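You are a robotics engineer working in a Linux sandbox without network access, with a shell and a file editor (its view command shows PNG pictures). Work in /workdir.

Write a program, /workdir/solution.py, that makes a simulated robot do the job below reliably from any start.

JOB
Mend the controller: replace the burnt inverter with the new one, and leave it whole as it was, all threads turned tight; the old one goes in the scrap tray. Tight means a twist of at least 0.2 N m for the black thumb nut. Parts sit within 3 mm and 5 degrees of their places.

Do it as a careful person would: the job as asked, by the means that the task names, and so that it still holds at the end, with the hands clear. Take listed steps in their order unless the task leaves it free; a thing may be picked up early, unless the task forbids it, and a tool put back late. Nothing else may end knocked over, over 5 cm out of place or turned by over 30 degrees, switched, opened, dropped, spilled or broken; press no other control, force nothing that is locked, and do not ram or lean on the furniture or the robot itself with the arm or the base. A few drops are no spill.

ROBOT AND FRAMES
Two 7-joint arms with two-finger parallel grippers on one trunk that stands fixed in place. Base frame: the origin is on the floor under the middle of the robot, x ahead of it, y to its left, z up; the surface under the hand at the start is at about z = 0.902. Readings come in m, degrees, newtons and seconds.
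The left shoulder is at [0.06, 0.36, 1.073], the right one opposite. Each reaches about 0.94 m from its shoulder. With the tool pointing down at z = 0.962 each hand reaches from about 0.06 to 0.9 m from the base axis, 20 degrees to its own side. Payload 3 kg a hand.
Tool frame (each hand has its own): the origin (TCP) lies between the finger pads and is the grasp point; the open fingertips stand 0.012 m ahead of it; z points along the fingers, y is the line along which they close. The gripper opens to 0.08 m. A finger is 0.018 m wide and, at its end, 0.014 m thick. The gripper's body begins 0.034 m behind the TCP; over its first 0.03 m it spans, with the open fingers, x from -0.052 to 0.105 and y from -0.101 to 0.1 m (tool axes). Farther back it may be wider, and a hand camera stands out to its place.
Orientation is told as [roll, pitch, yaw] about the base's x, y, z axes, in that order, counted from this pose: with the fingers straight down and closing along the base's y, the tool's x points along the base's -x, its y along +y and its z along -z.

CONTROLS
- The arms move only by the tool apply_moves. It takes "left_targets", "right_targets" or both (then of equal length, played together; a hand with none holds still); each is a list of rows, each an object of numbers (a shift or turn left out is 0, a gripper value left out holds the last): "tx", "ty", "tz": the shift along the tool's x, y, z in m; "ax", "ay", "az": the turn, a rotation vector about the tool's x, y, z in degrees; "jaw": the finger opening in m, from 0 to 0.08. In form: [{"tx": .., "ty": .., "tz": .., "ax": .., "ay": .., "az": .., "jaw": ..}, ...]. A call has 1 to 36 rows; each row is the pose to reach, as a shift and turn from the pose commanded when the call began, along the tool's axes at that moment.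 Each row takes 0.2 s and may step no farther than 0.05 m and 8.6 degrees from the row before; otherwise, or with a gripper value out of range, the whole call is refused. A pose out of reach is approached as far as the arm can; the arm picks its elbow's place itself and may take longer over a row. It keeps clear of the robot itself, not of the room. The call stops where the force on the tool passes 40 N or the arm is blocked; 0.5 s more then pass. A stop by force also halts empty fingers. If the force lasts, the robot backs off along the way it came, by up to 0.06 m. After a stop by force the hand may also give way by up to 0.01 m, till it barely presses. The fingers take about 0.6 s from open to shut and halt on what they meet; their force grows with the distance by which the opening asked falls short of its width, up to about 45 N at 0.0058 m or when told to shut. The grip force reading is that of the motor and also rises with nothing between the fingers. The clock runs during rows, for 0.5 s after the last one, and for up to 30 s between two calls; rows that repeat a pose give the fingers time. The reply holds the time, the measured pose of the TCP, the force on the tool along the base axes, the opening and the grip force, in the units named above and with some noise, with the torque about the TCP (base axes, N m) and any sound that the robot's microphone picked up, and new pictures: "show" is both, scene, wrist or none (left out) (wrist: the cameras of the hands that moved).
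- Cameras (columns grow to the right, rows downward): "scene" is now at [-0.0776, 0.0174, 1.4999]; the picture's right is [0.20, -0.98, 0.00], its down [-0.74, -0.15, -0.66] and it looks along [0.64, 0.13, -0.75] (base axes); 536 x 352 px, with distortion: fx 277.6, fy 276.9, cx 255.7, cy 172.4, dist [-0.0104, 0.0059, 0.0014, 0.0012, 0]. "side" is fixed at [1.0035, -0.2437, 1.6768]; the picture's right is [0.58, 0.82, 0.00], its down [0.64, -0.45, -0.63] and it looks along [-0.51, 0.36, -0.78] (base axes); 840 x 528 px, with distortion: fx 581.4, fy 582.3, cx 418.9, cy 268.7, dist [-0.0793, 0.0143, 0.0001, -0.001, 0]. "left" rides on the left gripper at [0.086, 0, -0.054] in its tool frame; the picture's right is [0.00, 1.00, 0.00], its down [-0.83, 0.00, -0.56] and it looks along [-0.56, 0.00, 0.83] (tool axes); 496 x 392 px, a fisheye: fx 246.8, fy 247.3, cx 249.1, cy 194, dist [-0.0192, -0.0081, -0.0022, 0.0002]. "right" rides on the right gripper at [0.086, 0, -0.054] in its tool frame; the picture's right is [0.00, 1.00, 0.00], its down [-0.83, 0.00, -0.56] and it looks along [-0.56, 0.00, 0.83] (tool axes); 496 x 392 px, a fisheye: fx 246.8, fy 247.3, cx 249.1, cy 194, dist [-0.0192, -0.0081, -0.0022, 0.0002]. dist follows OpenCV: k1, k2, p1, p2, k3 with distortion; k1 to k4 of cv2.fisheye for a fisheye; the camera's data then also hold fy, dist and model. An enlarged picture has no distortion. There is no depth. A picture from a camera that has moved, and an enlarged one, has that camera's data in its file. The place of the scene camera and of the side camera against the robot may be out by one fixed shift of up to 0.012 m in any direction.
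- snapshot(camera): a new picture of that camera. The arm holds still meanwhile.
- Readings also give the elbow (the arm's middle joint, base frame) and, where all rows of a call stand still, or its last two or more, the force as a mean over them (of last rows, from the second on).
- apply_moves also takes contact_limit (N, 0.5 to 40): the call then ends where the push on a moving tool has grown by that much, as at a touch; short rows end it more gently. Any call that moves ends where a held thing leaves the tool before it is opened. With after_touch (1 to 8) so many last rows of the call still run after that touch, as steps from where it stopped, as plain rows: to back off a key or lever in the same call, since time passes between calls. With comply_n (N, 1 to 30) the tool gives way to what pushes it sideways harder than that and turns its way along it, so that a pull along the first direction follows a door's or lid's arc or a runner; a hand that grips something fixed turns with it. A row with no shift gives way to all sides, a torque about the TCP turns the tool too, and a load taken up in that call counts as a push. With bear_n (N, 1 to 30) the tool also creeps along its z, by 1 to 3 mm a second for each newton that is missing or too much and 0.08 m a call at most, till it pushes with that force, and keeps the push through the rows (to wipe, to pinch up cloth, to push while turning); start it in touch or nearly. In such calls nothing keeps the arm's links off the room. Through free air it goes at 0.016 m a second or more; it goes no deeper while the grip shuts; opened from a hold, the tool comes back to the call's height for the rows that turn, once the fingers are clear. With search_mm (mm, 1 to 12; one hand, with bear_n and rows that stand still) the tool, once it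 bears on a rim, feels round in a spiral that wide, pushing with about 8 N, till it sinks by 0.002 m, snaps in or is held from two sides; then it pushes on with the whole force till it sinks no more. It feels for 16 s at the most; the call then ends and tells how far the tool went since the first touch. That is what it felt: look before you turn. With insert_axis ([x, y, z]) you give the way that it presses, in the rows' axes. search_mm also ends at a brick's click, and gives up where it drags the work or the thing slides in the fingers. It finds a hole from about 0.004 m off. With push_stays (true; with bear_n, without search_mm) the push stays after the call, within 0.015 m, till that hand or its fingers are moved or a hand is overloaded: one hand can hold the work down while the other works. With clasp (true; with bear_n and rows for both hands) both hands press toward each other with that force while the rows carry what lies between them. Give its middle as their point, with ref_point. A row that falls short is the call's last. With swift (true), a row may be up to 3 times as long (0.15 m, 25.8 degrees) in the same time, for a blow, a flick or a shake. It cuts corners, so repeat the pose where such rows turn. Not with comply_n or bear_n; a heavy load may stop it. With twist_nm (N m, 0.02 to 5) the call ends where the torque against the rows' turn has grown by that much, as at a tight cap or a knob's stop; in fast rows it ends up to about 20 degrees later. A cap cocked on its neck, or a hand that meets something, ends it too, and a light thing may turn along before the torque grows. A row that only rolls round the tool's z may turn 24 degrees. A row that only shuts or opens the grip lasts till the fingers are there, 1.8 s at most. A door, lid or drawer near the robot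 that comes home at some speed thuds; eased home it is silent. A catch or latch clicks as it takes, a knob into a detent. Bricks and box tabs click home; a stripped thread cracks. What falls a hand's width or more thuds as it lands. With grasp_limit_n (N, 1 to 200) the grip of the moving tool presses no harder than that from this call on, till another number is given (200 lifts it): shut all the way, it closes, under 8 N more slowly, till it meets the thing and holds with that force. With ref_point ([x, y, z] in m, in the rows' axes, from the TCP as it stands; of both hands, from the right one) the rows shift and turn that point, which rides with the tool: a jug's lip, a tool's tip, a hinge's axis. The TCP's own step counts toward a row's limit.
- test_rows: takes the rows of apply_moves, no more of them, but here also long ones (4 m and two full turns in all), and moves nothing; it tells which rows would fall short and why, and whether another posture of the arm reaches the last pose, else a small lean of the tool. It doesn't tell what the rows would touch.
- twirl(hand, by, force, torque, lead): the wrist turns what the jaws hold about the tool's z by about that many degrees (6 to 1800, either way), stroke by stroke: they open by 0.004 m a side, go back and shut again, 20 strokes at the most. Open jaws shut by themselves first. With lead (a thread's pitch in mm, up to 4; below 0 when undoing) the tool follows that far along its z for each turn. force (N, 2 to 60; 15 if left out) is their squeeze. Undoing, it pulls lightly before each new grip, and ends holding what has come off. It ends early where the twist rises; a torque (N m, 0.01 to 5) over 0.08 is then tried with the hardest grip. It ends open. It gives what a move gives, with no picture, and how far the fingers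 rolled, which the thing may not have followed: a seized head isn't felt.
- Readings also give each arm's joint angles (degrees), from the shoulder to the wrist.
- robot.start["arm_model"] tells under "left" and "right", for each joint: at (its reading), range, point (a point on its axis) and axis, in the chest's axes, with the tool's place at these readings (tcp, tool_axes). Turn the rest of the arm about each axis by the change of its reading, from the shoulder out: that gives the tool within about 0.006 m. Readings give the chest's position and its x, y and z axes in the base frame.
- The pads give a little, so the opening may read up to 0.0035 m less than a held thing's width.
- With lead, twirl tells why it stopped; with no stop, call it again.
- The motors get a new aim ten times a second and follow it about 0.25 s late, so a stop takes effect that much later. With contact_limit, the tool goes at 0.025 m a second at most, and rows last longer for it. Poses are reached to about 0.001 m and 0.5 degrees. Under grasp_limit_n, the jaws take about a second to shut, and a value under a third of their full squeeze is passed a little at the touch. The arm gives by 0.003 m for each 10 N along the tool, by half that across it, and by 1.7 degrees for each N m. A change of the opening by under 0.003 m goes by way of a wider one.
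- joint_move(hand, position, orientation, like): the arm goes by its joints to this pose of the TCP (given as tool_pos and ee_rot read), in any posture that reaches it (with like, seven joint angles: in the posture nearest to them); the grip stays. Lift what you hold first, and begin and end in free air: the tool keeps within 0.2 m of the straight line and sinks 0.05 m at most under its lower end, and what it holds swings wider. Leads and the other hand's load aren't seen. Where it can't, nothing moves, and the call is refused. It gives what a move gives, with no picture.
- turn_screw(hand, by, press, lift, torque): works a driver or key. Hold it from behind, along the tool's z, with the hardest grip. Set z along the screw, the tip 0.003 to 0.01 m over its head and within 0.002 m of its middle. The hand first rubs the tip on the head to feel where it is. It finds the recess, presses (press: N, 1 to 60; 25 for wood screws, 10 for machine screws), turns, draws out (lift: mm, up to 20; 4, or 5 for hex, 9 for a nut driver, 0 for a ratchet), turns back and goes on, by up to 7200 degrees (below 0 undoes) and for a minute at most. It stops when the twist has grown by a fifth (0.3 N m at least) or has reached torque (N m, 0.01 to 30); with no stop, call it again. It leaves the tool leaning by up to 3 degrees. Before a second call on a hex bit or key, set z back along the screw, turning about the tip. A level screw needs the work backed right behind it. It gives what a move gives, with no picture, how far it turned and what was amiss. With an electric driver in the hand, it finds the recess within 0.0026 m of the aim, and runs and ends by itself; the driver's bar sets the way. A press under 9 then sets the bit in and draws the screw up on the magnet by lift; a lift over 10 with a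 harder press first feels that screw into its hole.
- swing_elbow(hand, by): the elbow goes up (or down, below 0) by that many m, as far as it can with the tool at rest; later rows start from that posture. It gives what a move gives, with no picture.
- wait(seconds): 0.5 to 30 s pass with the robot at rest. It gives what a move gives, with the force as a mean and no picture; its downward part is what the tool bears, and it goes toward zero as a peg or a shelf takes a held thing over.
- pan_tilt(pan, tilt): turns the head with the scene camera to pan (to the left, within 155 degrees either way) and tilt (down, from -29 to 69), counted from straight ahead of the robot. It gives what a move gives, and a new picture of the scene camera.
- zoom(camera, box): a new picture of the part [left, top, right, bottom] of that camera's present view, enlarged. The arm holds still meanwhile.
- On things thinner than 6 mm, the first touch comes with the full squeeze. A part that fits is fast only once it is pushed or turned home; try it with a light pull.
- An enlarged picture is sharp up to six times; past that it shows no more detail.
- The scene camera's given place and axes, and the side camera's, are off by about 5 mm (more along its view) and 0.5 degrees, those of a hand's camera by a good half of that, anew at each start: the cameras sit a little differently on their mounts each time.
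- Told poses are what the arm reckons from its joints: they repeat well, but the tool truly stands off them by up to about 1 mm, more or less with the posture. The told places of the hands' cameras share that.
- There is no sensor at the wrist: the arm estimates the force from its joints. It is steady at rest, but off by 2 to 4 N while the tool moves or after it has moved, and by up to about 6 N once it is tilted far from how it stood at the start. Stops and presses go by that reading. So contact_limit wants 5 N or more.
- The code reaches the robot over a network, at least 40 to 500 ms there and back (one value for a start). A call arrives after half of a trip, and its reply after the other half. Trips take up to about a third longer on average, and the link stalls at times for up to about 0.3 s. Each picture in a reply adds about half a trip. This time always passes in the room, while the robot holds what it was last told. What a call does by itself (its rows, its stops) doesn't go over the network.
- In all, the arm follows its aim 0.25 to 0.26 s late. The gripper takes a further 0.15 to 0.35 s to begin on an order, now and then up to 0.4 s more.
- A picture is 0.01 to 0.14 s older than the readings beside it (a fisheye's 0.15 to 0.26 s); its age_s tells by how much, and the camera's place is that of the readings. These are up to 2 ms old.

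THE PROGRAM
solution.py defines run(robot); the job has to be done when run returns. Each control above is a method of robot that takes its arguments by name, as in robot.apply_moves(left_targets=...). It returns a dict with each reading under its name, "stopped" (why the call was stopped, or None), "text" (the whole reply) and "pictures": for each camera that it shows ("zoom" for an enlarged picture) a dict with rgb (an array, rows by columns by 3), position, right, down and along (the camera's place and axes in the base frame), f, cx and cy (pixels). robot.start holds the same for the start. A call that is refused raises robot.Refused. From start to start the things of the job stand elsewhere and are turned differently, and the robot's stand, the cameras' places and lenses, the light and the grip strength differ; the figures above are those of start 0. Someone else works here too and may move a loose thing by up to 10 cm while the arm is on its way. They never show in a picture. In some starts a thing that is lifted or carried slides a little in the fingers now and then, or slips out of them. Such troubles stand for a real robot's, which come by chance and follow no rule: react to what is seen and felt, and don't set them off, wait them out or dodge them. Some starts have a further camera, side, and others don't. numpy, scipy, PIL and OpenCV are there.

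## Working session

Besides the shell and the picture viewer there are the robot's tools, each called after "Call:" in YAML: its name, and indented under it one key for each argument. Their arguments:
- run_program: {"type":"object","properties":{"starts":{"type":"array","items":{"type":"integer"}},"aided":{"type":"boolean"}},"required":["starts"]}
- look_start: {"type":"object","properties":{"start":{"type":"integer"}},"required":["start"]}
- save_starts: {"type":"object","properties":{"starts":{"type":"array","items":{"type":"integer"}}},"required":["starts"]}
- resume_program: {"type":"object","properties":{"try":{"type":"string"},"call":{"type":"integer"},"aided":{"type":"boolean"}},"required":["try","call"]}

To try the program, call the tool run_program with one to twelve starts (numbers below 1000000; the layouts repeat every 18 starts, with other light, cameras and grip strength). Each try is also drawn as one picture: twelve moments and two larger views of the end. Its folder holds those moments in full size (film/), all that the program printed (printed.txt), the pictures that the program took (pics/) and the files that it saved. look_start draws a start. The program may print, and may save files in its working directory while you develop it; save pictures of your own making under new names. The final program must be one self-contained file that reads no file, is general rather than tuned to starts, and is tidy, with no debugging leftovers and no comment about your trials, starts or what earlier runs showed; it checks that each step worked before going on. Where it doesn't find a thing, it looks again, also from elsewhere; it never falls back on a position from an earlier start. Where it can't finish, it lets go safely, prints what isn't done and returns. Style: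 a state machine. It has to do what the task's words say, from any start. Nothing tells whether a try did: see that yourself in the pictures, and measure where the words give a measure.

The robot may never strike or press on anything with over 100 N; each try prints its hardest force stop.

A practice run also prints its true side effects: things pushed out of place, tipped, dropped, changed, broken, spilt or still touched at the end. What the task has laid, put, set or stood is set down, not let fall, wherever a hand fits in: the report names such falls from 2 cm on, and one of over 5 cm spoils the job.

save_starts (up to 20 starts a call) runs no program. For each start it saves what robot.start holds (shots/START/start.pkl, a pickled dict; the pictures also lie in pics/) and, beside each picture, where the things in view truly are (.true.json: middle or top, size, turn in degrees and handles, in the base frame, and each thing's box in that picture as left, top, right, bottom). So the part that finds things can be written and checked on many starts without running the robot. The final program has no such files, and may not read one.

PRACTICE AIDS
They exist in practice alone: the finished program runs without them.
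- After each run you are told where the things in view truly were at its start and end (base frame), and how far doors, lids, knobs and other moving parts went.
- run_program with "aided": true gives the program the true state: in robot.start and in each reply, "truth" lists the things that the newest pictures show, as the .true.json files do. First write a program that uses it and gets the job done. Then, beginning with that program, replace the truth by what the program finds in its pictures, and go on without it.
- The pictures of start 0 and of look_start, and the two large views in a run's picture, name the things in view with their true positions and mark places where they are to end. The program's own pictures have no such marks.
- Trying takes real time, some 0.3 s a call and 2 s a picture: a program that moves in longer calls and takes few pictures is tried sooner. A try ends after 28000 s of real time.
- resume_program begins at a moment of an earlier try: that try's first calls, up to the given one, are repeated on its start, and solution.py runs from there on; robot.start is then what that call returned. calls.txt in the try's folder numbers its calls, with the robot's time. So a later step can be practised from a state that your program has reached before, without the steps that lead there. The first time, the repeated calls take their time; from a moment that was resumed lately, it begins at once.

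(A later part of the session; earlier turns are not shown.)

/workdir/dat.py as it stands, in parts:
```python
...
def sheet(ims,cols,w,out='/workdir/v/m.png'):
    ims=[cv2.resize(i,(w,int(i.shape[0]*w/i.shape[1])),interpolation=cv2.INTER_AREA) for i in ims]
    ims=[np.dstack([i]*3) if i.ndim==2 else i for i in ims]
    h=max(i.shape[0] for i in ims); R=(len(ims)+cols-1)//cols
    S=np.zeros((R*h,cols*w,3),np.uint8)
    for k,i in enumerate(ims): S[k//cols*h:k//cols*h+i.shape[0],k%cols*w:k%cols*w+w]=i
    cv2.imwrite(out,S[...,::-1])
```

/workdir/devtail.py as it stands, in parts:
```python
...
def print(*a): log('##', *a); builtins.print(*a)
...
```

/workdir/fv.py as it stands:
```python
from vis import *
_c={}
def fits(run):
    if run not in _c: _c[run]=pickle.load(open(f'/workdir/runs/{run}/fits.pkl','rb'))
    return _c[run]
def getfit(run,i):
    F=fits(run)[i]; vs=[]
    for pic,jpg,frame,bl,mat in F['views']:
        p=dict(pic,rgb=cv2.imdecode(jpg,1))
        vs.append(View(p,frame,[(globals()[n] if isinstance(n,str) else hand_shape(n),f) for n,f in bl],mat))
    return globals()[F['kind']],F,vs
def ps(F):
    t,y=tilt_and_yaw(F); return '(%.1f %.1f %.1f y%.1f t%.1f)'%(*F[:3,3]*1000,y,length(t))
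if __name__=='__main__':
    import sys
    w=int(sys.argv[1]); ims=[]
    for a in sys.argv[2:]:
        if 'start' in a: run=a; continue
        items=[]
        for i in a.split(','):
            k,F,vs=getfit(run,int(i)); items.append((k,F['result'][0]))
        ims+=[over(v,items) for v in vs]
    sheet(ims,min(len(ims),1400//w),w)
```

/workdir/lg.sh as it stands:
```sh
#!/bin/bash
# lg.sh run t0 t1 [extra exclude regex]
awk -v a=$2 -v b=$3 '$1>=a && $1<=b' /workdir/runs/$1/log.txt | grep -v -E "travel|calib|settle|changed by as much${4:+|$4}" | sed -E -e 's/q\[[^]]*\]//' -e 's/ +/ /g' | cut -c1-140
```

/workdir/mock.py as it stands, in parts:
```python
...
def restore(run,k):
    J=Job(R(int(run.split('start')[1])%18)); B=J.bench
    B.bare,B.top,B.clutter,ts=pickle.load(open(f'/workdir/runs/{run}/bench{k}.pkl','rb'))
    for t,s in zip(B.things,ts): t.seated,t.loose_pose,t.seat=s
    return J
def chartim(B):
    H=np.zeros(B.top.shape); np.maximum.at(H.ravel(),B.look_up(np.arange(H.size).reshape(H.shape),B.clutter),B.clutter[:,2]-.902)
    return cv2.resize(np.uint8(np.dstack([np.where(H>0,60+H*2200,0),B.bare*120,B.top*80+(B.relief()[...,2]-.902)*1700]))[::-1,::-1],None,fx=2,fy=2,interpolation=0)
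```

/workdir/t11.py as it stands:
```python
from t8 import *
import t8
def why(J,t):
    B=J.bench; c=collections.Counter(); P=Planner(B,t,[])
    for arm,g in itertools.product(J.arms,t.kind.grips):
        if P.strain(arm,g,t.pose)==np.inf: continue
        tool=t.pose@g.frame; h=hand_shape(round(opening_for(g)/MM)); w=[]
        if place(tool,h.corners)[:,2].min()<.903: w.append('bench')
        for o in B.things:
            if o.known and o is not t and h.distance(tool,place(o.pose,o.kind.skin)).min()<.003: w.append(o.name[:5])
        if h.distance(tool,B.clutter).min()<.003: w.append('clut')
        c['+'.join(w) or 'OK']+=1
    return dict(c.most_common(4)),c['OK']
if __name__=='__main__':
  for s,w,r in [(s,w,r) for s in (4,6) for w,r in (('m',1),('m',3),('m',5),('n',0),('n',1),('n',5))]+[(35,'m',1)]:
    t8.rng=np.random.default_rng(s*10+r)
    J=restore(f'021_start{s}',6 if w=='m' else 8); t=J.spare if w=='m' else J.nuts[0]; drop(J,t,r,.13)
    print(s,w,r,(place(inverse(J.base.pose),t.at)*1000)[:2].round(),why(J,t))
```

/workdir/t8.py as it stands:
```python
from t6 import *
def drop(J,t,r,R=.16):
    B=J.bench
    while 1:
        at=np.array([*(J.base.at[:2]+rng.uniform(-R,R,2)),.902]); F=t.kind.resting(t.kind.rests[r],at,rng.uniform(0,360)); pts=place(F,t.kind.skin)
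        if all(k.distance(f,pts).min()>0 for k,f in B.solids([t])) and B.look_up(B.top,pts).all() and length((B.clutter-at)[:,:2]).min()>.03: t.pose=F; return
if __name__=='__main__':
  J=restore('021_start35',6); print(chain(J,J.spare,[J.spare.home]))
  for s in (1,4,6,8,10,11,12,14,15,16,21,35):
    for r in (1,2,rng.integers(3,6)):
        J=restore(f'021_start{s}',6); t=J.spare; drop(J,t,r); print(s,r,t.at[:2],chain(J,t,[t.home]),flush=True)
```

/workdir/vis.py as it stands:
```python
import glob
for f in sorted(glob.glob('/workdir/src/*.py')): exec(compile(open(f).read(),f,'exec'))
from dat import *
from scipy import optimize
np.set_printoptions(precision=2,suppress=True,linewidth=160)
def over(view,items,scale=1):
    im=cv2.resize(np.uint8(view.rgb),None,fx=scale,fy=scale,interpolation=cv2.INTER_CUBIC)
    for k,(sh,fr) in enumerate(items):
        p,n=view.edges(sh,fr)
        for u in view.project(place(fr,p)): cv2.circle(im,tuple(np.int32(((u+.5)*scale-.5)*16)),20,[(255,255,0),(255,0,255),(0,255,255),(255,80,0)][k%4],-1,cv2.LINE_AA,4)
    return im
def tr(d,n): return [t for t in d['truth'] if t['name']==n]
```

```bash
cd /workdir && python - <<'E'
from fv import *
k,F,vs=getfit('024_start39',70)
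sheet([np.uint8(np.clip(v.rgb*1.2,0,255)) for v in vs],2,700)
E
for r in runs/02[014]_*; do echo -n "${r:5:11} "; awk '/STATE put the cover on/{p=1} /STATE do the nuts/{p=0} p && /touch/{match($0,/t[0-9.]+\)/); printf "%s%s/%s ", $4, substr($0,RSTART+1,RLENGTH-4), $NF; if(++n>9) exit}' $r/log.txt; echo; done
```

```text
020_start0 r0/6.0 
020_start13 l13/7.9 l14/5.0 
020_start17 r0/8.5 r0/4.9 
020_start2 r14/5.2 
020_start5 r7/5.0 
020_start7 r14/8.6 r13/26.7 r14/4.7 
021_start1 
021_start10 l0/7.9 l0/8.8 l0/26.6 l0/27.0 l0/4.9 
021_start11 r0/7.5 r0/3.7 
021_start12 
021_start14 l6/4.8 
021_start15 r0/8.1 r0/3.9 
021_start16 l0/8.4 l0/4.4 
021_start21 r14/9.0 r14/4.9 
021_start35 
021_start4 r0/3.5 
021_start6 l0/8.5 l0/26.3 l0/8.1 l0/8.8 l0/26.6 l0/26.6 l0/26.5 l0/8.5 l0/8.4 l0/26.7 
021_start8 r14/4.7 
024_start36 r0/4.3 
024_start37 
024_start39 r13/25.5 r13/8.4 r13/8.4 r14/16.5 r13/8.6 r13/8.1 r13/7.9 r13/7.5 r14/7.8 r15/24.7 
024_start40 r0/4.5 
024_start42 l0/4.5 
024_start45 r0/4.4 
024_start48 r0/8.5 r0/7.0 r0/4.3 
024_start53 r0/4.8 
```

View /workdir/v/m.png

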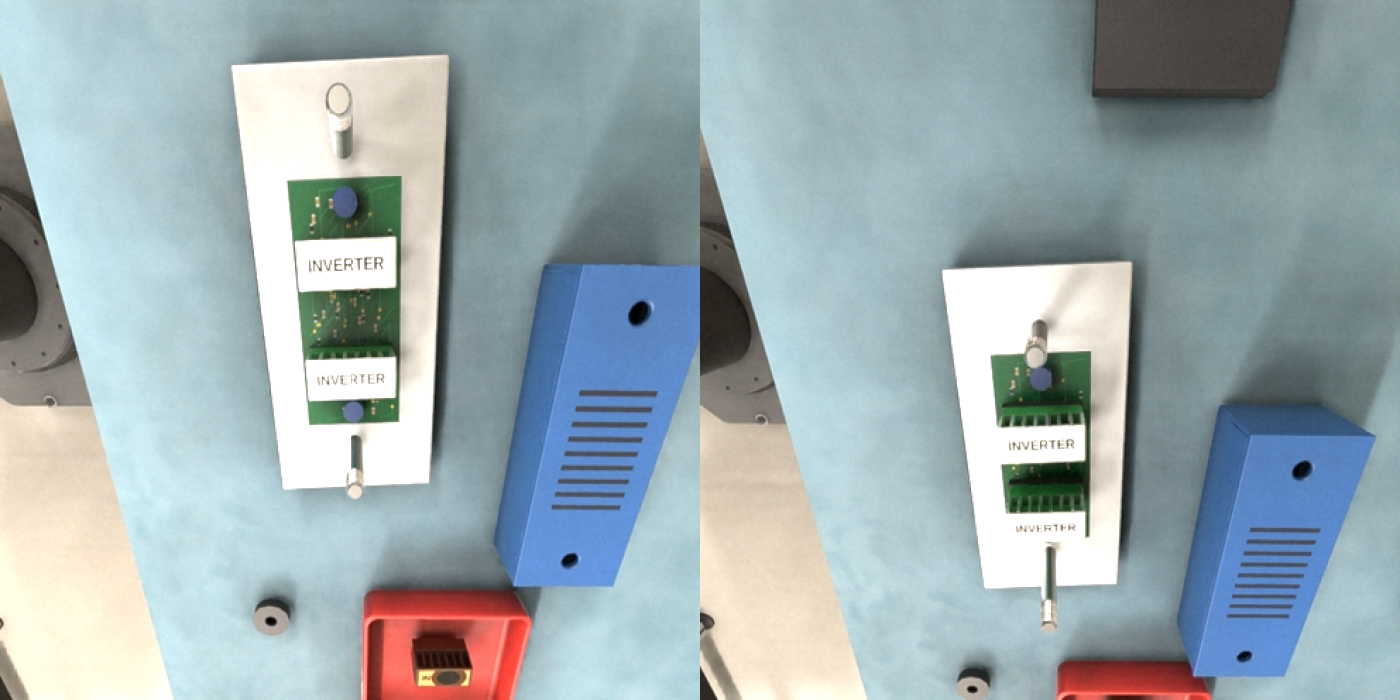

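```bash
cd /workdir && grep -E " (576\.6|584\.7) s" runs/024_start39/calls.txt; cat > solution.py <<'E'
import numpy as np
from scipy.spatial.transform import Rotation as R
def run(robot):
    h='right'
    r=robot.wait(seconds=0.5)
    M=R.from_euler('xyz',r[h+'_ee_rot'],degrees=True).as_matrix()@np.diag([-1,1,-1])
    p0=np.array(r[h+'_tool_pos']); Y=M[:,1]; X=np.cross(Y,[0,0,1]); B=np.array([X,Y,[0,0,1]])
    out=[]
    def go(d,n=1,**k):
        d=np.array(d)@B@M/1000
        r=robot.apply_moves(**{h+'_targets':[dict(zip(('tx','ty','tz'),map(float,d*(i+1)/n))) for i in range(n)]},**k)
        out.append('%.1f,%.1f,%.1f:%d,%d,%d'%(*B@(r[h+'_tool_pos']-p0)*1000,*B@r[h+'_wrist_force']))
    go([0,0,-2.2],2)
    for d in [1]*3+[-1]*6+[1]*3: go([0,d,0],2)
    print(' '.join(out)); out.clear()
    for d in [1]*3+[-1]*6+[1]*3: go([d,0,0],2)
    print(' '.join(out)); out.clear()
    go([0,0,-7],5,contact_limit=6); print(out)
E
```

```text
266 576.6 s apply_moves
268 584.7 s apply_moves
```

Call:
resume_program:
  try: "024_start39"
  call: 266

```text
start 39: the program ran to its end; ended at 603 s after 27 calls; force stops 0; side effects: mc cover is still touched; picture: runs/025_start39/film.png
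truly, at the start (base frame, m): motor controller base middle [0.645, 0.021, 0.95], turned -88.0 degrees; inverter middle [0.748, 0.122, 0.923], turned 38.0 degrees; blue controller cover middle [0.645, 0.021, 0.953], turned -88.0 degrees; black thumb nut middle [0.643, 0.08, 0.987], turned -88.0 degrees; black thumb nut middle [0.648, -0.039, 0.987], turned -88.0 degrees; scrap top [0.71, -0.215, 0.906], turned -90.0 degrees; spares holder middle [0.7, 0.19, 0.909], turned -90.0 degrees; scrap tray middle [0.71, -0.215, 0.919], turned -90.0 degrees; safety goggles middle [0.898, 0.15, 0.939], turned -70.0 degrees; parts scale middle [0.698, -0.45, 0.911], turned -90.0 degrees; parts scale tare button middle [0.612, -0.505, 0.921], slid to -0.0 (shut 0.0, open 0.002)
truly, at the end (base frame, m): motor controller base middle [0.646, 0.019, 0.95], turned -87.0 degrees; inverter middle [0.647, -0.001, 0.949], turned -88.0 degrees; blue controller cover middle [0.647, 0.018, 0.957], turned -87.0 degrees; black thumb nut middle [0.59, 0.22, 0.909], turned 90.0 degrees; black thumb nut middle [0.59, -0.17, 0.909], turned 91.0 degrees; burnt inverter middle [0.709, -0.194, 0.927], turned -90.0 degrees; scrap top [0.71, -0.215, 0.906], turned -90.0 degrees; spares holder middle [0.7, 0.19, 0.909], turned -90.0 degrees; left rework bench drawer middle [0.696, -0.071, 0.778], slid to 0.0 (shut 0.0, open 0.415); scrap tray middle [0.71, -0.215, 0.919], turned -90.0 degrees; safety goggles middle [0.898, 0.15, 0.939], turned -70.0 degrees; pliers middle [0.942, -0.105, 0.91], turned -60.0 degrees
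truly, parts that move: parts scale tare button slides from 0 (shut) to 2 (open) mm: -0 at the start, -0 to -0 on the way, -0 at the end; left rework bench drawer slides from 0 (shut) to 415 (open) mm: 0 at the start, 0 to 0 on the way, 0 at the end
0.0,-0.0,-0.1:1,3,3 0.0,-0.0,-0.1:2,0,3 -0.3,0.5,0.0:3,-3,2 -0.1,1.4,-0.5:3,-4,1 -0.1,1.4,-0.6:1,-1,4 -0.2,0.8,-0.2:1,0,2 -0.2,0.5,-0.2:0,3,3 -0.1,0.0,-0.3:0,5,4 -0.1,-0.8,0.3:0,5,4 -0.1,-2.1,0.9:0,6,5 0.1,-1.4,0.4:0,5,5 0.2,-0.6,0.1:0,5,5 0.1,-0.2,-0.3:1,3,4
0.2,-0.3,-0.3:0,4,5 0.3,-0.5,-0.2:-2,5,5 0.5,-0.4,-0.3:-3,4,4 0.5,-0.2,-0.4:0,2,3 0.4,-0.2,-0.4:1,3,3 -0.0,-0.2,-0.4:2,2,4 -0.0,-0.2,-0.4:3,2,3 0.1,-0.2,-0.4:5,0,2 -0.2,0.1,-0.4:7,0,2 -0.3,0.1,-0.4:6,0,2 -0.3,0.0,-0.4:3,1,3 -0.2,0.0,-0.4:1,3,3
['-0.1,-0.1,-0.3:0,2,0']
```

```bash
cd /workdir && head -11 solution.py > /tmp/h.py && cat /tmp/h.py - > solution.py <<'E'
        out.append('%.1f,%.1f,%.1f:%d,%d,%d'%(*B@(r[h+'_tool_pos']-p0)*1000,*B@r[h+'_wrist_force']))
    for i in range(8): go([0,0,-1.2],2)
    print(' '.join(out)); out.clear()
E
tail -6 solution.py | cut -c1-100
```

```text
    def go(d,n=1,**k):
        d=np.array(d)@B@M/1000
        r=robot.apply_moves(**{h+'_targets':[dict(zip(('tx','ty','tz'),map(float,d*(i+1)/n))) for i 
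        out.append('%.1f,%.1f,%.1f:%d,%d,%d'%(*B@(r[h+'_tool_pos']-p0)*1000,*B@r[h+'_wrist_force']))
    for i in range(8): go([0,0,-1.2],2)
    print(' '.join(out)); out.clear()
```

Call:
resume_program:
  try: "024_start39"
  call: 266

```text
start 39: the program ran to its end; ended at 585 s after 9 calls; force stops 0; side effects: mc cover is still touched; picture: runs/026_start39/film.png
truly, at the start (base frame, m): motor controller base middle [0.645, 0.021, 0.95], turned -88.0 degrees; inverter middle [0.748, 0.122, 0.923], turned 38.0 degrees; blue controller cover middle [0.645, 0.021, 0.953], turned -88.0 degrees; black thumb nut middle [0.643, 0.08, 0.987], turned -88.0 degrees; black thumb nut middle [0.648, -0.039, 0.987], turned -88.0 degrees; scrap top [0.71, -0.215, 0.906], turned -90.0 degrees; spares holder middle [0.7, 0.19, 0.909], turned -90.0 degrees; scrap tray middle [0.71, -0.215, 0.919], turned -90.0 degrees; safety goggles middle [0.898, 0.15, 0.939], turned -70.0 degrees; parts scale middle [0.698, -0.45, 0.911], turned -90.0 degrees; parts scale tare button middle [0.612, -0.505, 0.921], slid to -0.0 (shut 0.0, open 0.002)
truly, at the end (base frame, m): motor controller base middle [0.646, 0.019, 0.95], turned -87.0 degrees; blue controller cover middle [0.647, 0.019, 0.957], turned -87.0 degrees; black thumb nut middle [0.59, 0.22, 0.909], turned 90.0 degrees; black thumb nut middle [0.59, -0.17, 0.909], turned 91.0 degrees; burnt inverter middle [0.709, -0.194, 0.927], turned -90.0 degrees; scrap top [0.71, -0.215, 0.906], turned -90.0 degrees; spares holder middle [0.7, 0.19, 0.909], turned -90.0 degrees; left rework bench drawer middle [0.696, -0.071, 0.778], slid to 0.0 (shut 0.0, open 0.415); scrap tray middle [0.71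, -0.215, 0.919], turned -90.0 degrees; safety goggles middle [0.898, 0.15, 0.939], turned -70.0 degrees; pliers middle [0.942, -0.105, 0.91], turned -60.0 degrees
truly, parts that move: parts scale tare button slides from 0 (shut) to 2 (open) mm: -0 at the start, -0 to -0 on the way, -0 at the end; left rework bench drawer slides from 0 (shut) to 415 (open) mm: 0 at the start, 0 to 0 on the way, 0 at the end
0.0,-0.0,-0.1:1,2,2 0.0,-0.0,-0.1:1,3,4 0.0,-0.0,-0.1:0,3,5 0.1,-0.1,-0.1:0,4,8 0.1,-0.1,-0.1:-1,5,10 0.1,-0.2,-0.1:-1,6,12 0.1,-0.2,-0.1:-2,6,14 0.1,-0.2,-0.1:-2,7,17
```

```bash
cd /workdir && cat /tmp/h.py - > solution.py <<'E'
        t=[t for t in r['truth'] if 'cover' in t['name']][0]
        out.append('%.1f:%d:%.0f'%((B@(r[h+'_tool_pos']-p0)*1000)[1],(B@r[h+'_wrist_force'])[1],t['centre'][2]*1000))
    robot.apply_moves(**{h+'_targets':[dict(jaw=r[h+'_width']+.004)]},show='both')
    go([0,0,0])
    for d in [2]*3+[-2]*6+[2]*6+[-2]*3: go([0,d,0],2)
    print(' '.join(out)); out.clear()
E
grep -E "touch" runs/021_start6/log.txt | awk '$NF>7.4 && $NF<9.2 {print $1,$4,$NF}' | tr '\n' ';';  grep -E "touch" runs/024_start39/log.txt | awk '$NF>7.4 && $NF<9.2 {print $1,$4,$NF}' | tr '\n' ';'
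```

```text
626.2 l 8.5;644.9 l 8.1;656.2 l 8.8;692.6 l 8.5;703.9 l 8.4;576.6 r 8.4;584.7 r 8.4;599.3 r 8.6;607.4 r 8.1;616.4 r 7.9;622.9 r 7.5;630.5 r 7.8;653.0 r 8.4;666.6 r 8.6;674.6 r 8.4;990.6 l 8.3;997.1 l 7.6;1035.8 l 8.5;1042.3 l 8.0;1092.3 l 8.8;1107.3 l 8.7;1115.2 l 9.0;
```

Call:
resume_program:
  try: "024_start39"
  call: 266
  aided: true

```text
start 39: the program ran to its end; ended at 598 s after 21 calls; force stops 0; side effects: none; picture: runs/027_start39/film.png
truly, at the start (base frame, m): motor controller base middle [0.645, 0.021, 0.95], turned -88.0 degrees; inverter middle [0.748, 0.122, 0.923], turned 38.0 degrees; blue controller cover middle [0.645, 0.021, 0.953], turned -88.0 degrees; black thumb nut middle [0.643, 0.08, 0.987], turned -88.0 degrees; black thumb nut middle [0.648, -0.039, 0.987], turned -88.0 degrees; scrap top [0.71, -0.215, 0.906], turned -90.0 degrees; spares holder middle [0.7, 0.19, 0.909], turned -90.0 degrees; scrap tray middle [0.71, -0.215, 0.919], turned -90.0 degrees; safety goggles middle [0.898, 0.15, 0.939], turned -70.0 degrees; parts scale middle [0.698, -0.45, 0.911], turned -90.0 degrees; parts scale tare button middle [0.612, -0.505, 0.921], slid to -0.0 (shut 0.0, open 0.002)
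truly, at the end (base frame, m): motor controller base middle [0.646, 0.019, 0.95], turned -87.0 degrees; blue controller cover middle [0.646, 0.019, 0.953], turned -87.0 degrees; black thumb nut middle [0.59, 0.22, 0.909], turned 90.0 degrees; black thumb nut middle [0.59, -0.17, 0.909], turned 91.0 degrees; burnt inverter middle [0.709, -0.194, 0.927], turned -90.0 degrees; scrap top [0.71, -0.215, 0.906], turned -90.0 degrees; spares holder middle [0.7, 0.19, 0.909], turned -90.0 degrees; left rework bench drawer middle [0.696, -0.071, 0.778], slid to 0.0 (shut 0.0, open 0.415); scrap tray middle [0.71, -0.215, 0.919], turned -90.0 degrees; safety goggles middle [0.898, 0.15, 0.939], turned -70.0 degrees; pliers middle [0.942, -0.105, 0.91], turned -60.0 degrees
truly, parts that move: parts scale tare button slides from 0 (shut) to 2 (open) mm: -0 at the start, -0 to -0 on the way, -0 at the end; left rework bench drawer slides from 0 (shut) to 415 (open) mm: 0 at the start, 0 to 0 on the way, 0 at the end
-0.0:-1:953 1.6:-1:953 3.1:-2:953 3.9:-4:953 3.5:0:953 1.4:0:953 -1.0:0:953 -1.8:1:953 -3.0:6:953 -4.1:7:954 -2.7:5:953 -1.9:2:953 -1.1:0:953 1.4:0:953 3.2:-1:953 4.1:-5:953 3.4:0:953 1.5:0:953 -0.8:0:953
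```

```bash
cd /workdir && cat > solution.py <<'E'
import numpy as np
from scipy.spatial.transform import Rotation as R
def run(robot):
    h='right'; rng=np.random.default_rng(0)
    r=robot.wait(seconds=0.5); w=r[h+'_width']
    M=R.from_euler('xyz',r[h+'_ee_rot'],degrees=True).as_matrix()@np.diag([-1,1,-1])
    Y=M[:,1]; X=np.cross(Y,[0,0,1]); B=np.array([X,Y,[0,0,1]])
    def mv(rows,**k):
        r=robot.apply_moves(**{h+'_targets':rows},**k)
        t=[t for t in r['truth'] if 'cover' in t['name']][0]
        return '%.0f/%d'%(t['centre'][2]*1000-953,t['tilt'])
    def rw(d,yaw=0): return dict(zip(('tx','ty','tz','ax','ay','az'),map(float,[*np.array(d)@B@M/1000,*M[2]*yaw])))
    def fin():
        a=mv([dict(jaw=w+.004)],show='wrist')
        b=mv([rw((0,y,0)) for y in 5*np.sin(np.linspace(0,2*np.pi,25)[1:])],show='wrist')
        return a+'>'+b
    out=[fin()]
    for i in range(24):
        mv([dict(jaw=0.)]); mv([rw((0,0,z)) for z in (3,6,9)])
        d=np.append(rng.uniform(-2,2,2),0); yaw=rng.uniform(-1,1)
        mv([rw(d/2,yaw/2),rw(d,yaw)])
        c=mv([rw((0,0,-z)) for z in np.arange(1.5,13,1.5)],contact_limit=6)
        out.append(c+'>'+fin())
        mv([rw(-d*(1,.5,0)-(0,0,float(c.split('/')[0])),-yaw)])
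    print('  '.join(out))
E
for r in runs/02[014]_*; do awk '/STATE do the nuts/{print a; print b; print c; exit} /fit#/{a=b;b=c;c=$0}' $r/log.txt | awk '{if(NR==1){z=$8}; if(NR==2){z2=$8;t=$10}; if(NR==3) printf "%.1f/%.1f/%s ", z-$8-51, z2-$8-51,t}'; done
```

```text
0.3/0.3/t0.0) -0.6/-0.6/t0.0) 0.7/0.7/t0.0) -0.2/-0.2/t0.0) -0.2/-0.2/t0.0) -0.3/-0.3/t0.0) 0.2/0.2/t0.0) 0.1/0.1/t0.0) -0.1/-0.1/t0.0) 0.3/0.3/t0.0) -0.7/-0.7/t0.0) 0.2/0.2/t0.0) 0.2/0.2/t0.0) -1.4/-1.4/t0.0) -0.1/-0.1/t0.0) -0.4/-0.4/t0.0) -0.6/-0.6/t0.0) -0.4/-0.4/t0.0) -0.4/-0.4/t0.0) 0.0/0.0/t0.0) 0.2/0.2/t0.0) -0.3/-0.3/t0.0) 
```

Call:
resume_program:
  try: "024_start39"
  call: 266
  aided: true

```text
start 39: the program ran to its end; ended at 899 s after 171 calls; force stops 0; side effects: none; picture: runs/028_start39/film.png
truly, at the start (base frame, m): motor controller base middle [0.645, 0.021, 0.95], turned -88.0 degrees; inverter middle [0.748, 0.122, 0.923], turned 38.0 degrees; blue controller cover middle [0.645, 0.021, 0.953], turned -88.0 degrees; black thumb nut middle [0.643, 0.08, 0.987], turned -88.0 degrees; black thumb nut middle [0.648, -0.039, 0.987], turned -88.0 degrees; scrap top [0.71, -0.215, 0.906], turned -90.0 degrees; spares holder middle [0.7, 0.19, 0.909], turned -90.0 degrees; scrap tray middle [0.71, -0.215, 0.919], turned -90.0 degrees; safety goggles middle [0.898, 0.15, 0.939], turned -70.0 degrees; parts scale middle [0.698, -0.45, 0.911], turned -90.0 degrees; parts scale tare button middle [0.612, -0.505, 0.921], slid to -0.0 (shut 0.0, open 0.002)
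truly, at the end (base frame, m): motor controller base middle [0.646, 0.02, 0.95], turned -87.0 degrees; blue controller cover middle [0.646, 0.019, 0.953], turned -87.0 degrees; black thumb nut middle [0.59, 0.22, 0.909], turned 90.0 degrees; black thumb nut middle [0.59, -0.17, 0.909], turned 91.0 degrees; burnt inverter middle [0.709, -0.194, 0.927], turned -90.0 degrees; scrap top [0.71, -0.215, 0.906], turned -90.0 degrees; spares holder middle [0.7, 0.19, 0.909], turned -90.0 degrees; left rework bench drawer middle [0.696, -0.071, 0.778], slid to 0.0 (shut 0.0, open 0.415); scrap tray middle [0.71, -0.215, 0.919], turned -90.0 degrees; safety goggles middle [0.898, 0.15, 0.939], turned -70.0 degrees; pliers middle [0.942, -0.105, 0.91], turned -60.0 degrees
truly, parts that move: parts scale tare button slides from 0 (shut) to 2 (open) mm: -0 at the start, -0 to -0 on the way, -0 at the end; left rework bench drawer slides from 0 (shut) to 415 (open) mm: 0 at the start, 0 to 0 on the way, 0 at the end
0/0>0/0  4/0>0/0>0/0  4/0>4/0>0/0  0/0>0/0>0/0  4/0>4/0>0/0  4/0>4/3>0/0  0/0>0/0>0/0  4/0>4/0>0/0  4/0>4/0>0/0  4/0>0/0>0/0  4/0>4/3>0/0  4/0>2/2>0/0  3/0>0/0>0/0  4/0>0/0>0/0  4/0>2/2>0/0  0/0>0/0>0/0  4/0>4/0>0/0  4/0>4/0>0/0  4/1>0/0>0/0  4/0>4/0>0/0  4/0>0/0>0/0  4/0>0/0>0/0  4/0>0/0>0/0  4/0>4/0>0/0  4/0>4/0>0/0
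```

```bash
cd /workdir; ./lg.sh 024_start53 415 460 " n1 " | cut -c1-125; echo ...; ./lg.sh 024_start53 460 660 " n1 |COVER|NUT|TRAY|HOLDER|fit#.*n6" | cut -c1-125
```

```text
 419.6 fit#39 BASE n7 v2 (651.5 7.6 900.8 y131.6 t0.0) like 0.71 err [-0.49 1.63 -1.18] yaw -48.0 tilt 0
 427.0 lower r (665.6 -7.9 966.7 y131.5 t9.9) w50.8 F[-0.8 1.7 -1.8]
 430.3 seize r (666.3 -8.4 967.3 y131.6 t10.0) w37.2 F[ 1.8 3. -0.1]
 433.9 >> heard: pop
 442.2 STATE put the burnt inverter in the scrap tray cpu 33
 449.3 fit#40 TRAY n7 v2 (709.5 -214.1 917.7 y89.9 t0.0) like 0.79 err [-0.52 0.94 -1.28] yaw -90.0 tilt 0
 451.4 fit#41 BURNT n6 v1 (3.5 -0.0 22.8 y1.7 t169.7) like 0.25 
 451.4 load False [ 1.91 0. 18.83] (709.0 -193.7 1033.8 y120.0 t0.1) err [-0.98 1.27 12.82] yaw -60.0 tilt 4
 456.9 ## put the burnt inverter in the scrap tray: the right hand met something on its way down
...
 463.6 load True [ 0.94 -0.03 22.63] (781.4 -78.4 1029.9 y30.4 t13.0) err [2.37 1.56 9.95] yaw -150.0 tilt 4
 470.3 touch True r (782.0 -79.5 953.9 y29.9 t2.9) w36.9 F[ 1.3 1.7 -0.1] dz 51.9
 474.0 let_go r (782.8 -78.4 1023.5 y29.9 t2.9) w50.0 F[ 0.6 0.9 -1.4]
 508.9 fit#45 BASE n7 v2 (652.5 7.9 901.1 y131.4 t0.0) like 0.70 err [ 0.51 1.92 -0.94] yaw -49.0 tilt 0
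 514.9 fit#46 MODULE n7 v2 (632.3 198.6 911.0 y126.5 t90.0) like 0.67 err [0.34 1.65 1.01] yaw -46.0 tilt 90
 539.2 fit#53 BURNT n7 v2 (784.2 -87.0 930.8 y29.6 t0.4) like 0.18 err [ -8.83 -13.01 20.83] yaw -150.0 tilt 90
 539.2 fit#54 BURNT n15 v2 (785.5 -84.9 928.3 y32.1 t5.9) like 0.18 err [ -7.51 -10.94 18.3 ] yaw -150.0 tilt 90
 547.2 fit#55 BURNT n7 v2 (664.1 -10.3 953.0 y131.5 t0.0) like 0.04 err [-128.86 63.73 42.99] yaw -150.0 tilt 90
 567.6 fit#58 BURNT n9 v2 (788.4 -64.0 924.0 y120.1 t0.0) like 0.22 err [-4.59 9.96 13.97] yaw -150.0 tilt 90
 567.6 fit#59 BURNT n15 v2 (786.8 -65.8 908.1 y119.9 t5.1) like 0.34 err [-6.16 8.24 -1.89] yaw -150.0 tilt 90
 567.6 fit#60 BURNT n15 v2 (788.4 -63.4 905.4 y121.2 t40.8) like 0.38 err [-4.62 10.62 -4.57] yaw -150.0 tilt 90
 567.6 fit#61 BURNT n9 v2 (793.1 -73.6 909.6 y29.8 t90.0) like 0.63 err [ 0.07 0.4 -0.44] yaw -150.0 tilt 90
 567.6 fit#63 BURNT n9 v2 (799.4 -70.1 908.0 y119.6 t90.0) like 0.22 err [ 6.4 3.94 -2.03] yaw -150.0 tilt 90
 567.6 fit#64 BURNT n15 v2 (798.4 -71.0 904.9 y149.4 t88.6) like 0.27 err [ 5.39 3.01 -5.08] yaw -150.0 tilt 90
 567.6 fit#65 BURNT n15 v2 (798.4 -71.0 904.9 y149.4 t88.6) like 0.27 err [ 5.39 3.01 -5.08] yaw -150.0 tilt 90
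 567.6 fit#66 BURNT n9 v2 (784.7 -66.7 915.1 y119.0 t90.0) like 0.24 err [-8.28 7.31 5.15] yaw -150.0 tilt 90
 567.6 fit#67 BURNT n15 v2 (788.5 -63.7 911.2 y121.1 t75.6) like 0.35 err [-4.48 10.33 1.19] yaw -150.0 tilt 90
 567.6 fit#69 BURNT n9 v2 (787.7 -80.7 920.8 y29.5 t90.0) like 0.21 err [-5.27 -6.67 10.82] yaw -150.0 tilt 90
 567.6 fit#70 BURNT n15 v2 (785.9 -80.9 922.2 y32.1 t87.9) like 0.23 err [-7.08 -6.91 12.16] yaw -150.0 tilt 90
 567.6 fit#71 BURNT n9 v2 (786.2 -65.9 917.2 y119.8 t0.0) like 0.32 err [-6.82 8.07 7.24] yaw -150.0 tilt 90
 567.6 fit#72 BURNT n15 v2 (782.6 -68.0 921.5 y117.9 t152.0) like 0.34 err [-10.42 5.99 11.45] yaw -150.0 tilt 90
 590.4 STATE put the burnt inverter in the scrap tray cpu 68
 617.5 fit#73 BURNT n7 v2 (793.1 -73.6 909.4 y29.7 t90.0) like 0.58 err [ 0.08 0.42 -0.63] yaw -150.0 tilt 90
 647.9 lower r (801.5 -69.3 916.9 y29.9 t9.9) w50.8 F[-0.6 2.5 -1.1]
 653.1 ## put the burnt inverter in the scrap tray: the fingers did not close on the burnt inverter
 657.3 let_go r (798.8 -70.5 1025.2 y29.9 t9.9) w12.9 F[-0.3 0.4 -0.3]
```

```bash
cd /workdir; python fv.py 450 024_start53 41 42; ./lg.sh 024_start53 657 975 " n1 | n15 | n9 |COVER|NUT|TRAY|HOLDER|BASE|MODULE" | cut -c1-125
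```

```text
 657.3 let_go r (798.8 -70.5 1025.2 y29.9 t9.9) w12.9 F[-0.3 0.4 -0.3]
 721.5 fit#85 BURNT n7 v2 (816.9 -71.6 909.6 y27.0 t90.0) like 0.11 err [-28.11 -13.59 -0.43] yaw 156.0 tilt 90
 739.8 STATE put the burnt inverter in the scrap tray cpu 124
 770.9 fit#90 BURNT n7 v2 (830.4 -58.3 927.3 y26.0 t95.8) like 0.27 err [-14.65 -0.3 17.26] yaw 156.0 tilt 90
 813.6 lower r (838.2 -62.1 919.7 y-152.9 t31.6) w51.0 F[1. 2.5 0.3]
 816.6 seize r (838.2 -60.9 919.6 y-152.9 t31.6) w37.2 F[ 0.3 1.5 -1.2]
 821.0 elbow right [0.3209, -0.2859, 1.2551] [12.5, 41.7, 11.2, 75.1, -5.7, 32.4, -184.4]
 824.5 fit#93 BURNT n6 v1 (1.0 -0.1 13.1 y179.6 t55.2) like 0.69 
 824.5 load True [ 1.03 -0.08 13.12] (579.1 139.4 1019.2 y0.2 t94.7) err [0.07 0.42 0.16] yaw 1.0 tilt 94
 830.3 lower r (571.9 139.8 927.6 y179.7 t34.6) w37.2 F[ 0.6 3.2 -0.3]
 833.4 touch True r (571.4 140.6 920.1 y179.7 t35.1) w37.2 F[ 1.7 2.4 -0.3] dz 3.9
 837.6 let_go r (559.9 139.7 1026.8 y179.7 t35.1) w50.2 F[ 1.5 1.6 -1.3]
 878.3 fit#94 BURNT n7 v1 (580.2 141.7 910.6 y-0.0 t89.7) like 0.56 err [0.23 1.66 0.57] yaw 180.0 tilt 90
 912.9 lower l (580.4 149.2 924.0 y-90.3 t30.1) w54.9 F[1.5 1. 0.2]
 918.6 seize l (580.0 149.0 923.5 y-90.2 t30.1) w40.6 F[ 1.8 -0.4 -0.5]
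 929.0 fit#96 BURNT n6 v1 (-4.0 -1.1 21.1 y-54.6 t92.0) like 0.60 
 929.0 load True [-4.03 -1.06 21.12] (580.7 267.0 1024.2 y-88.7 t90.0) err [ 1.71 -0.97 -1.76] yaw 87.0 tilt 89
 934.4 lower l (578.3 284.8 942.9 y92.3 t56.1) w40.5 F[ 1.5 -0.3 -2.4]
 937.5 touch True l (578.4 284.8 935.1 y92.9 t56.1) w40.5 F[1. 1.2 0.7] dz 3.2
 941.7 let_go l (577.8 302.3 1031.7 y92.9 t56.1) w53.6 F[ 2.6 -1.5 -0.3]
 948.7 elbow right [0.003, -0.397, 1.3919] [16.8, -25.9, -13.5, 122.2, -5.7, 83.1, -39.6]
 956.3 fit#97 BURNT n7 v2 (578.3 272.4 920.6 y-90.5 t89.9) like 0.58 err [-0.73 0.36 -0.41] yaw 90.0 tilt 90
 965.5 lower r (560.0 272.5 927.6 y179.5 t60.1) w29.2 F[2.5 1.1 0.3]
 966.7 seize r (560.1 272.5 927.8 y179.4 t59.6) w15.5 F[1.4 2.7 1. ]
 969.6 stop: stopped in row 12 (right hand): the held thing left the tool; the commanded pose is now th
 969.6 ## put the burnt inverter in the scrap tray: the burnt inverter slipped out of the fingers
 972.5 let_go r (542.1 273.0 1047.6 y179.6 t59.7) w12.9 F[ 1.9 1.4 -1. ]
```

View /workdir/v/m.png

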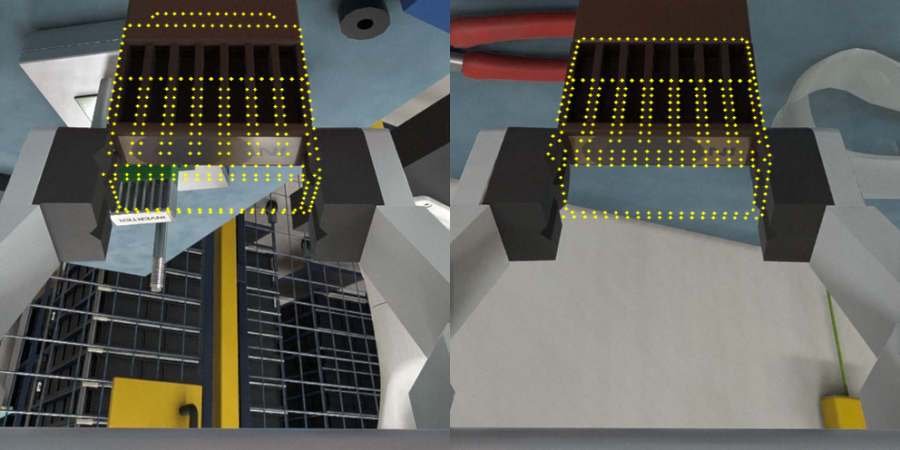

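```bash
cd /workdir; ./lg.sh 024_start48 725 880 " n1 | n15 | n9 |TRAY|HOLDER" | cut -c1-125; echo; ./lg.sh 024_start37 585 650 " n1 | n15 | n9 " | cut -c1-125; python - <<'E'
from t11 import *
J=restore('024_start37',6); print(ps(J.spare.pose),why(J,J.spare))
cv2.imwrite('v/m.png',chartim(J.bench)[...,::-1])
E
```

```text
 734.2 fit#62 NUT n7 v2 (590.3 218.9 907.7 y30.0 t0.3) like 0.57 err [ 0.31 -1.14 -1.32] yaw 90.0 tilt 0
 744.1 lower l (591.2 219.3 916.1 y-60.1 t0.3) w38.4 F[ 0. -0.3 1.1]
 749.9 seize l (590.3 218.6 916.3 y-59.6 t0.4) w23.4 F[ 0.1 -0.5 -0.4]
 753.0 stop: stopped in row 12 (left hand): the held thing left the tool; the commanded pose is now the
 753.0 ## do the nuts up tight: the thumb nut slipped out of the fingers
 756.3 let_go l (590.0 218.6 1043.7 y-59.6 t0.4) w12.9 F[-0.5 -0.2 -1.9]
 785.9 fit#64 COVER n7 v2 (664.1 38.4 952.2 y88.5 t0.0) like 0.76 err [ 0.09 -0.64 -0.81] yaw -91.0 tilt 0
 792.3 fit#65 NUT n7 v2 (586.5 205.3 907.9 y25.1 t0.3) like 0.01 err [25.54 2.31 -1.15] yaw 142.0 tilt 180
 798.8 fit#67 NUT n7 v2 (645.4 116.8 984.0 y104.1 t0.0) like 0.04 err [ 84.39 -86.16 75. ] yaw 142.0 tilt 180
 809.0 fit#69 NUT n7 v2 (590.1 -150.0 908.6 y132.8 t0.1) like 0.68 err [ 0.13 0.01 -0.4 ] yaw 43.0 tilt 0
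 843.1 STATE do the nuts up tight cpu 80
 849.1 fit#89 NUT n7 v2 (561.7 201.8 908.5 y77.6 t178.9) like 0.63 err [ 0.73 -1.16 -0.49] yaw 142.0 tilt 180
 854.6 fit#91 NUT n7 v2 (561.4 201.9 907.9 y78.2 t178.9) like 0.56 err [ 0.45 -1.14 -1.07] yaw 142.0 tilt 180
 860.3 fit#93 NUT n7 v2 (561.6 201.8 907.5 y78.2 t178.9) like 0.52 err [ 0.65 -1.24 -1.46] yaw 142.0 tilt 180
 865.9 fit#95 NUT n7 v2 (561.5 201.9 908.6 y77.5 t178.9) like 0.60 err [ 0.5 -1.09 -0.37] yaw 142.0 tilt 180
 871.4 fit#97 NUT n7 v2 (561.5 201.7 908.2 y77.8 t178.9) like 0.56 err [ 0.48 -1.26 -0.83] yaw 142.0 tilt 180
 877.0 fit#99 NUT n7 v2 (561.7 202.1 908.6 y77.8 t178.9) like 0.48 err [ 0.74 -0.95 -0.39] yaw 142.0 tilt 180
 877.0 ## do the nuts up tight: the thumb nut cannot be gripped as it must be

 585.5 fit#51 TRAY n7 v2 (710.0 -214.7 917.9 y90.0 t0.0) like 0.80 err [-0. 0.26 -1.08] yaw -90.0 tilt 0
 587.9 fit#52 BURNT n6 v1 (2.5 -0.2 17.5 y-3.2 t169.7) like 0.63 
 587.9 load True [ 2.52 -0.18 17.53] (709.2 -195.9 1033.9 y59.6 t0.6) err [ 0.25 0.1 -0.1 ] yaw -120.0 tilt 1
 594.0 lower r (709.4 -195.1 950.8 y60.2 t9.9) w37.4 F[ 0.9 -1.3 -1.7]
 597.0 touch True r (709.8 -195.7 944.4 y60.2 t10.4) w37.4 F[ 0.4 -2.7 0.1] dz 4.8
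 601.4 let_go r (708.5 -198.6 1024.7 y60.2 t10.4) w50.3 F[-1.2 -2.4 -3. ]
 605.1 fit#53 TRAY n7 v2 (709.9 -214.9 917.6 y90.2 t0.0) like 0.74 err [-0.12 0.14 -1.41] yaw -90.0 tilt 0
 610.1 fit#54 BURNT n7 v2 (710.5 -193.6 926.7 y60.0 t0.2) like 0.47 err [ 0.48 0.42 -0.26] yaw -120.0 tilt 0
 610.1 STATE plug the new inverter in cpu 43
 620.8 fit#56 MODULE n7 v2 (739.0 140.0 921.9 y80.0 t0.0) like 0.60 err [-0.96 -0.01 -1.05] yaw -100.0 tilt 0
 620.8 label same True
 626.5 fit#58 MODULE n7 v2 (739.0 140.0 922.5 y79.9 t0.0) like 0.63 err [-0.99 -0.03 -0.48] yaw -100.0 tilt 0
 626.5 label same True
 631.8 fit#60 MODULE n7 v2 (739.5 139.7 921.7 y80.0 t0.0) like 0.60 err [-0.54 -0.27 -1.28] yaw -100.0 tilt 0
 631.8 label same True
 637.4 fit#62 MODULE n7 v2 (739.2 140.0 922.4 y79.8 t0.0) like 0.58 err [-0.84 0.04 -0.57] yaw -100.0 tilt 0
 637.4 label same True
 642.8 fit#64 MODULE n7 v2 (739.2 140.1 922.2 y79.6 t0.0) like 0.62 err [-0.75 0.07 -0.81] yaw -100.0 tilt 0
 642.8 label same True
 648.3 fit#66 MODULE n7 v2 (738.8 140.0 922.8 y79.9 t0.0) like 0.59 err [-1.16 -0.03 -0.18] yaw -100.0 tilt 0
 648.3 label same True
 648.3 ## plug the new inverter in: the new inverter cannot be gripped as it must be
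(739.0 140.0 923.0 y79.8 t0.0) ({'clut': 30, 'contr': 23, 'contr+clut': 13, 'bench+clut': 12}, 0)
```

```bash
cd /workdir && python - <<'E'
from t11 import *
ims=[]
for k in (2,6):
    J=restore('024_start37',k); ims.append(chartim(J.bench)[20:260,60:420])
J=restore('024_start37',6); J.bench.clutter=restore('024_start37',2).bench.clutter; print(why(J,J.spare))
f=sorted(glob.glob('runs/024_start37/pics/*left.png')); print(f[-3:])
ims.append(cv2.imread(f[-2])[...,::-1])
sheet(ims,3,480)
E
```

```text
({'clut': 30, 'contr': 25, 'bench+clut': 12, 'contr+clut': 11}, 0)
['runs/024_start37/pics/491_left.png', 'runs/024_start37/pics/557_left.png', 'runs/024_start37/pics/561_left.png']
```

View /workdir/v/m.png

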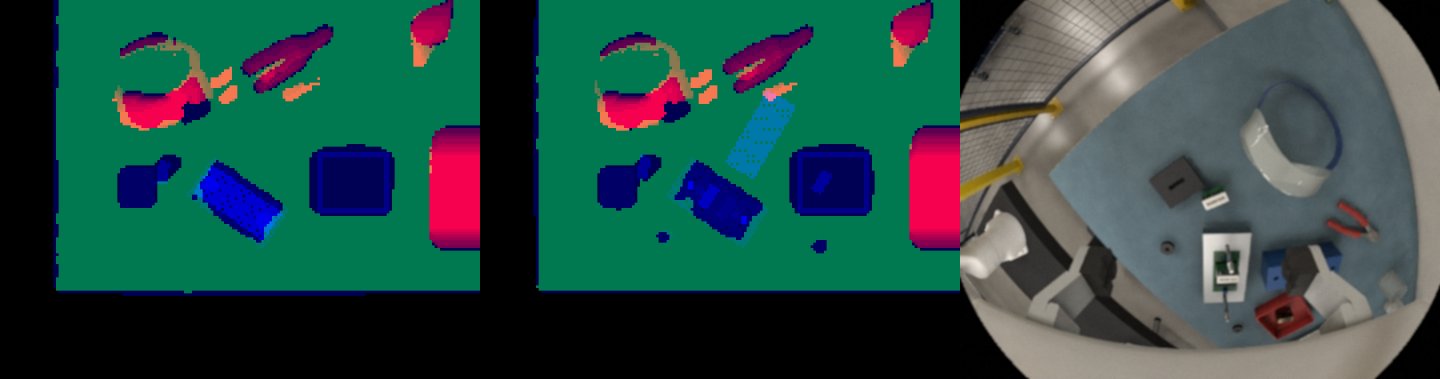

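```bash
cd /workdir && grep -E "fit#(8[5-9]|9[0-2]) " runs/024_start53/log.txt | sed -E 's/ +/ /g' | cut -c1-110; python fv.py 340 024_start53 87 90
```

```text
 721.5 fit#85 BURNT n7 v2 (816.9 -71.6 909.6 y27.0 t90.0) like 0.11 err [-28.11 -13.59 -0.43] yaw 156.0 tilt 9
 721.5 fit#86 BURNT n15 v2 (816.8 -71.4 920.1 y31.1 t123.8) like 0.17 err [-28.18 -13.36 10.11] yaw 156.0 tilt
 721.5 fit#87 BURNT n15 v2 (819.2 -66.8 932.4 y25.8 t95.8) like 0.26 err [-25.81 -8.79 22.4 ] yaw 156.0 tilt 9
 721.5 fit#88 BURNT n15 v2 (819.3 -66.8 932.3 y25.8 t95.1) like 0.27 err [-25.73 -8.82 22.32] yaw 156.0 tilt 9
 736.4 fit#89 HOLDER n7 v2 (699.8 191.6 908.8 y90.1 t0.0) like 0.65 err [-0.19 1.62 -0.15] yaw -90.0 tilt 0
 770.9 fit#90 BURNT n7 v2 (830.4 -58.3 927.3 y26.0 t95.8) like 0.27 err [-14.65 -0.3 17.26] yaw 156.0 tilt 90
 770.9 fit#91 BURNT n15 v2 (845.7 -57.4 909.3 y27.3 t88.3) like 0.66 err [ 0.65 0.61 -0.74] yaw 156.0 tilt 90
 770.9 fit#92 BURNT n1 v2 (845.7 -57.4 909.3 y27.3 t88.3) like 0.66 err [ 0.65 0.61 -0.74] yaw 156.0 tilt 90
```

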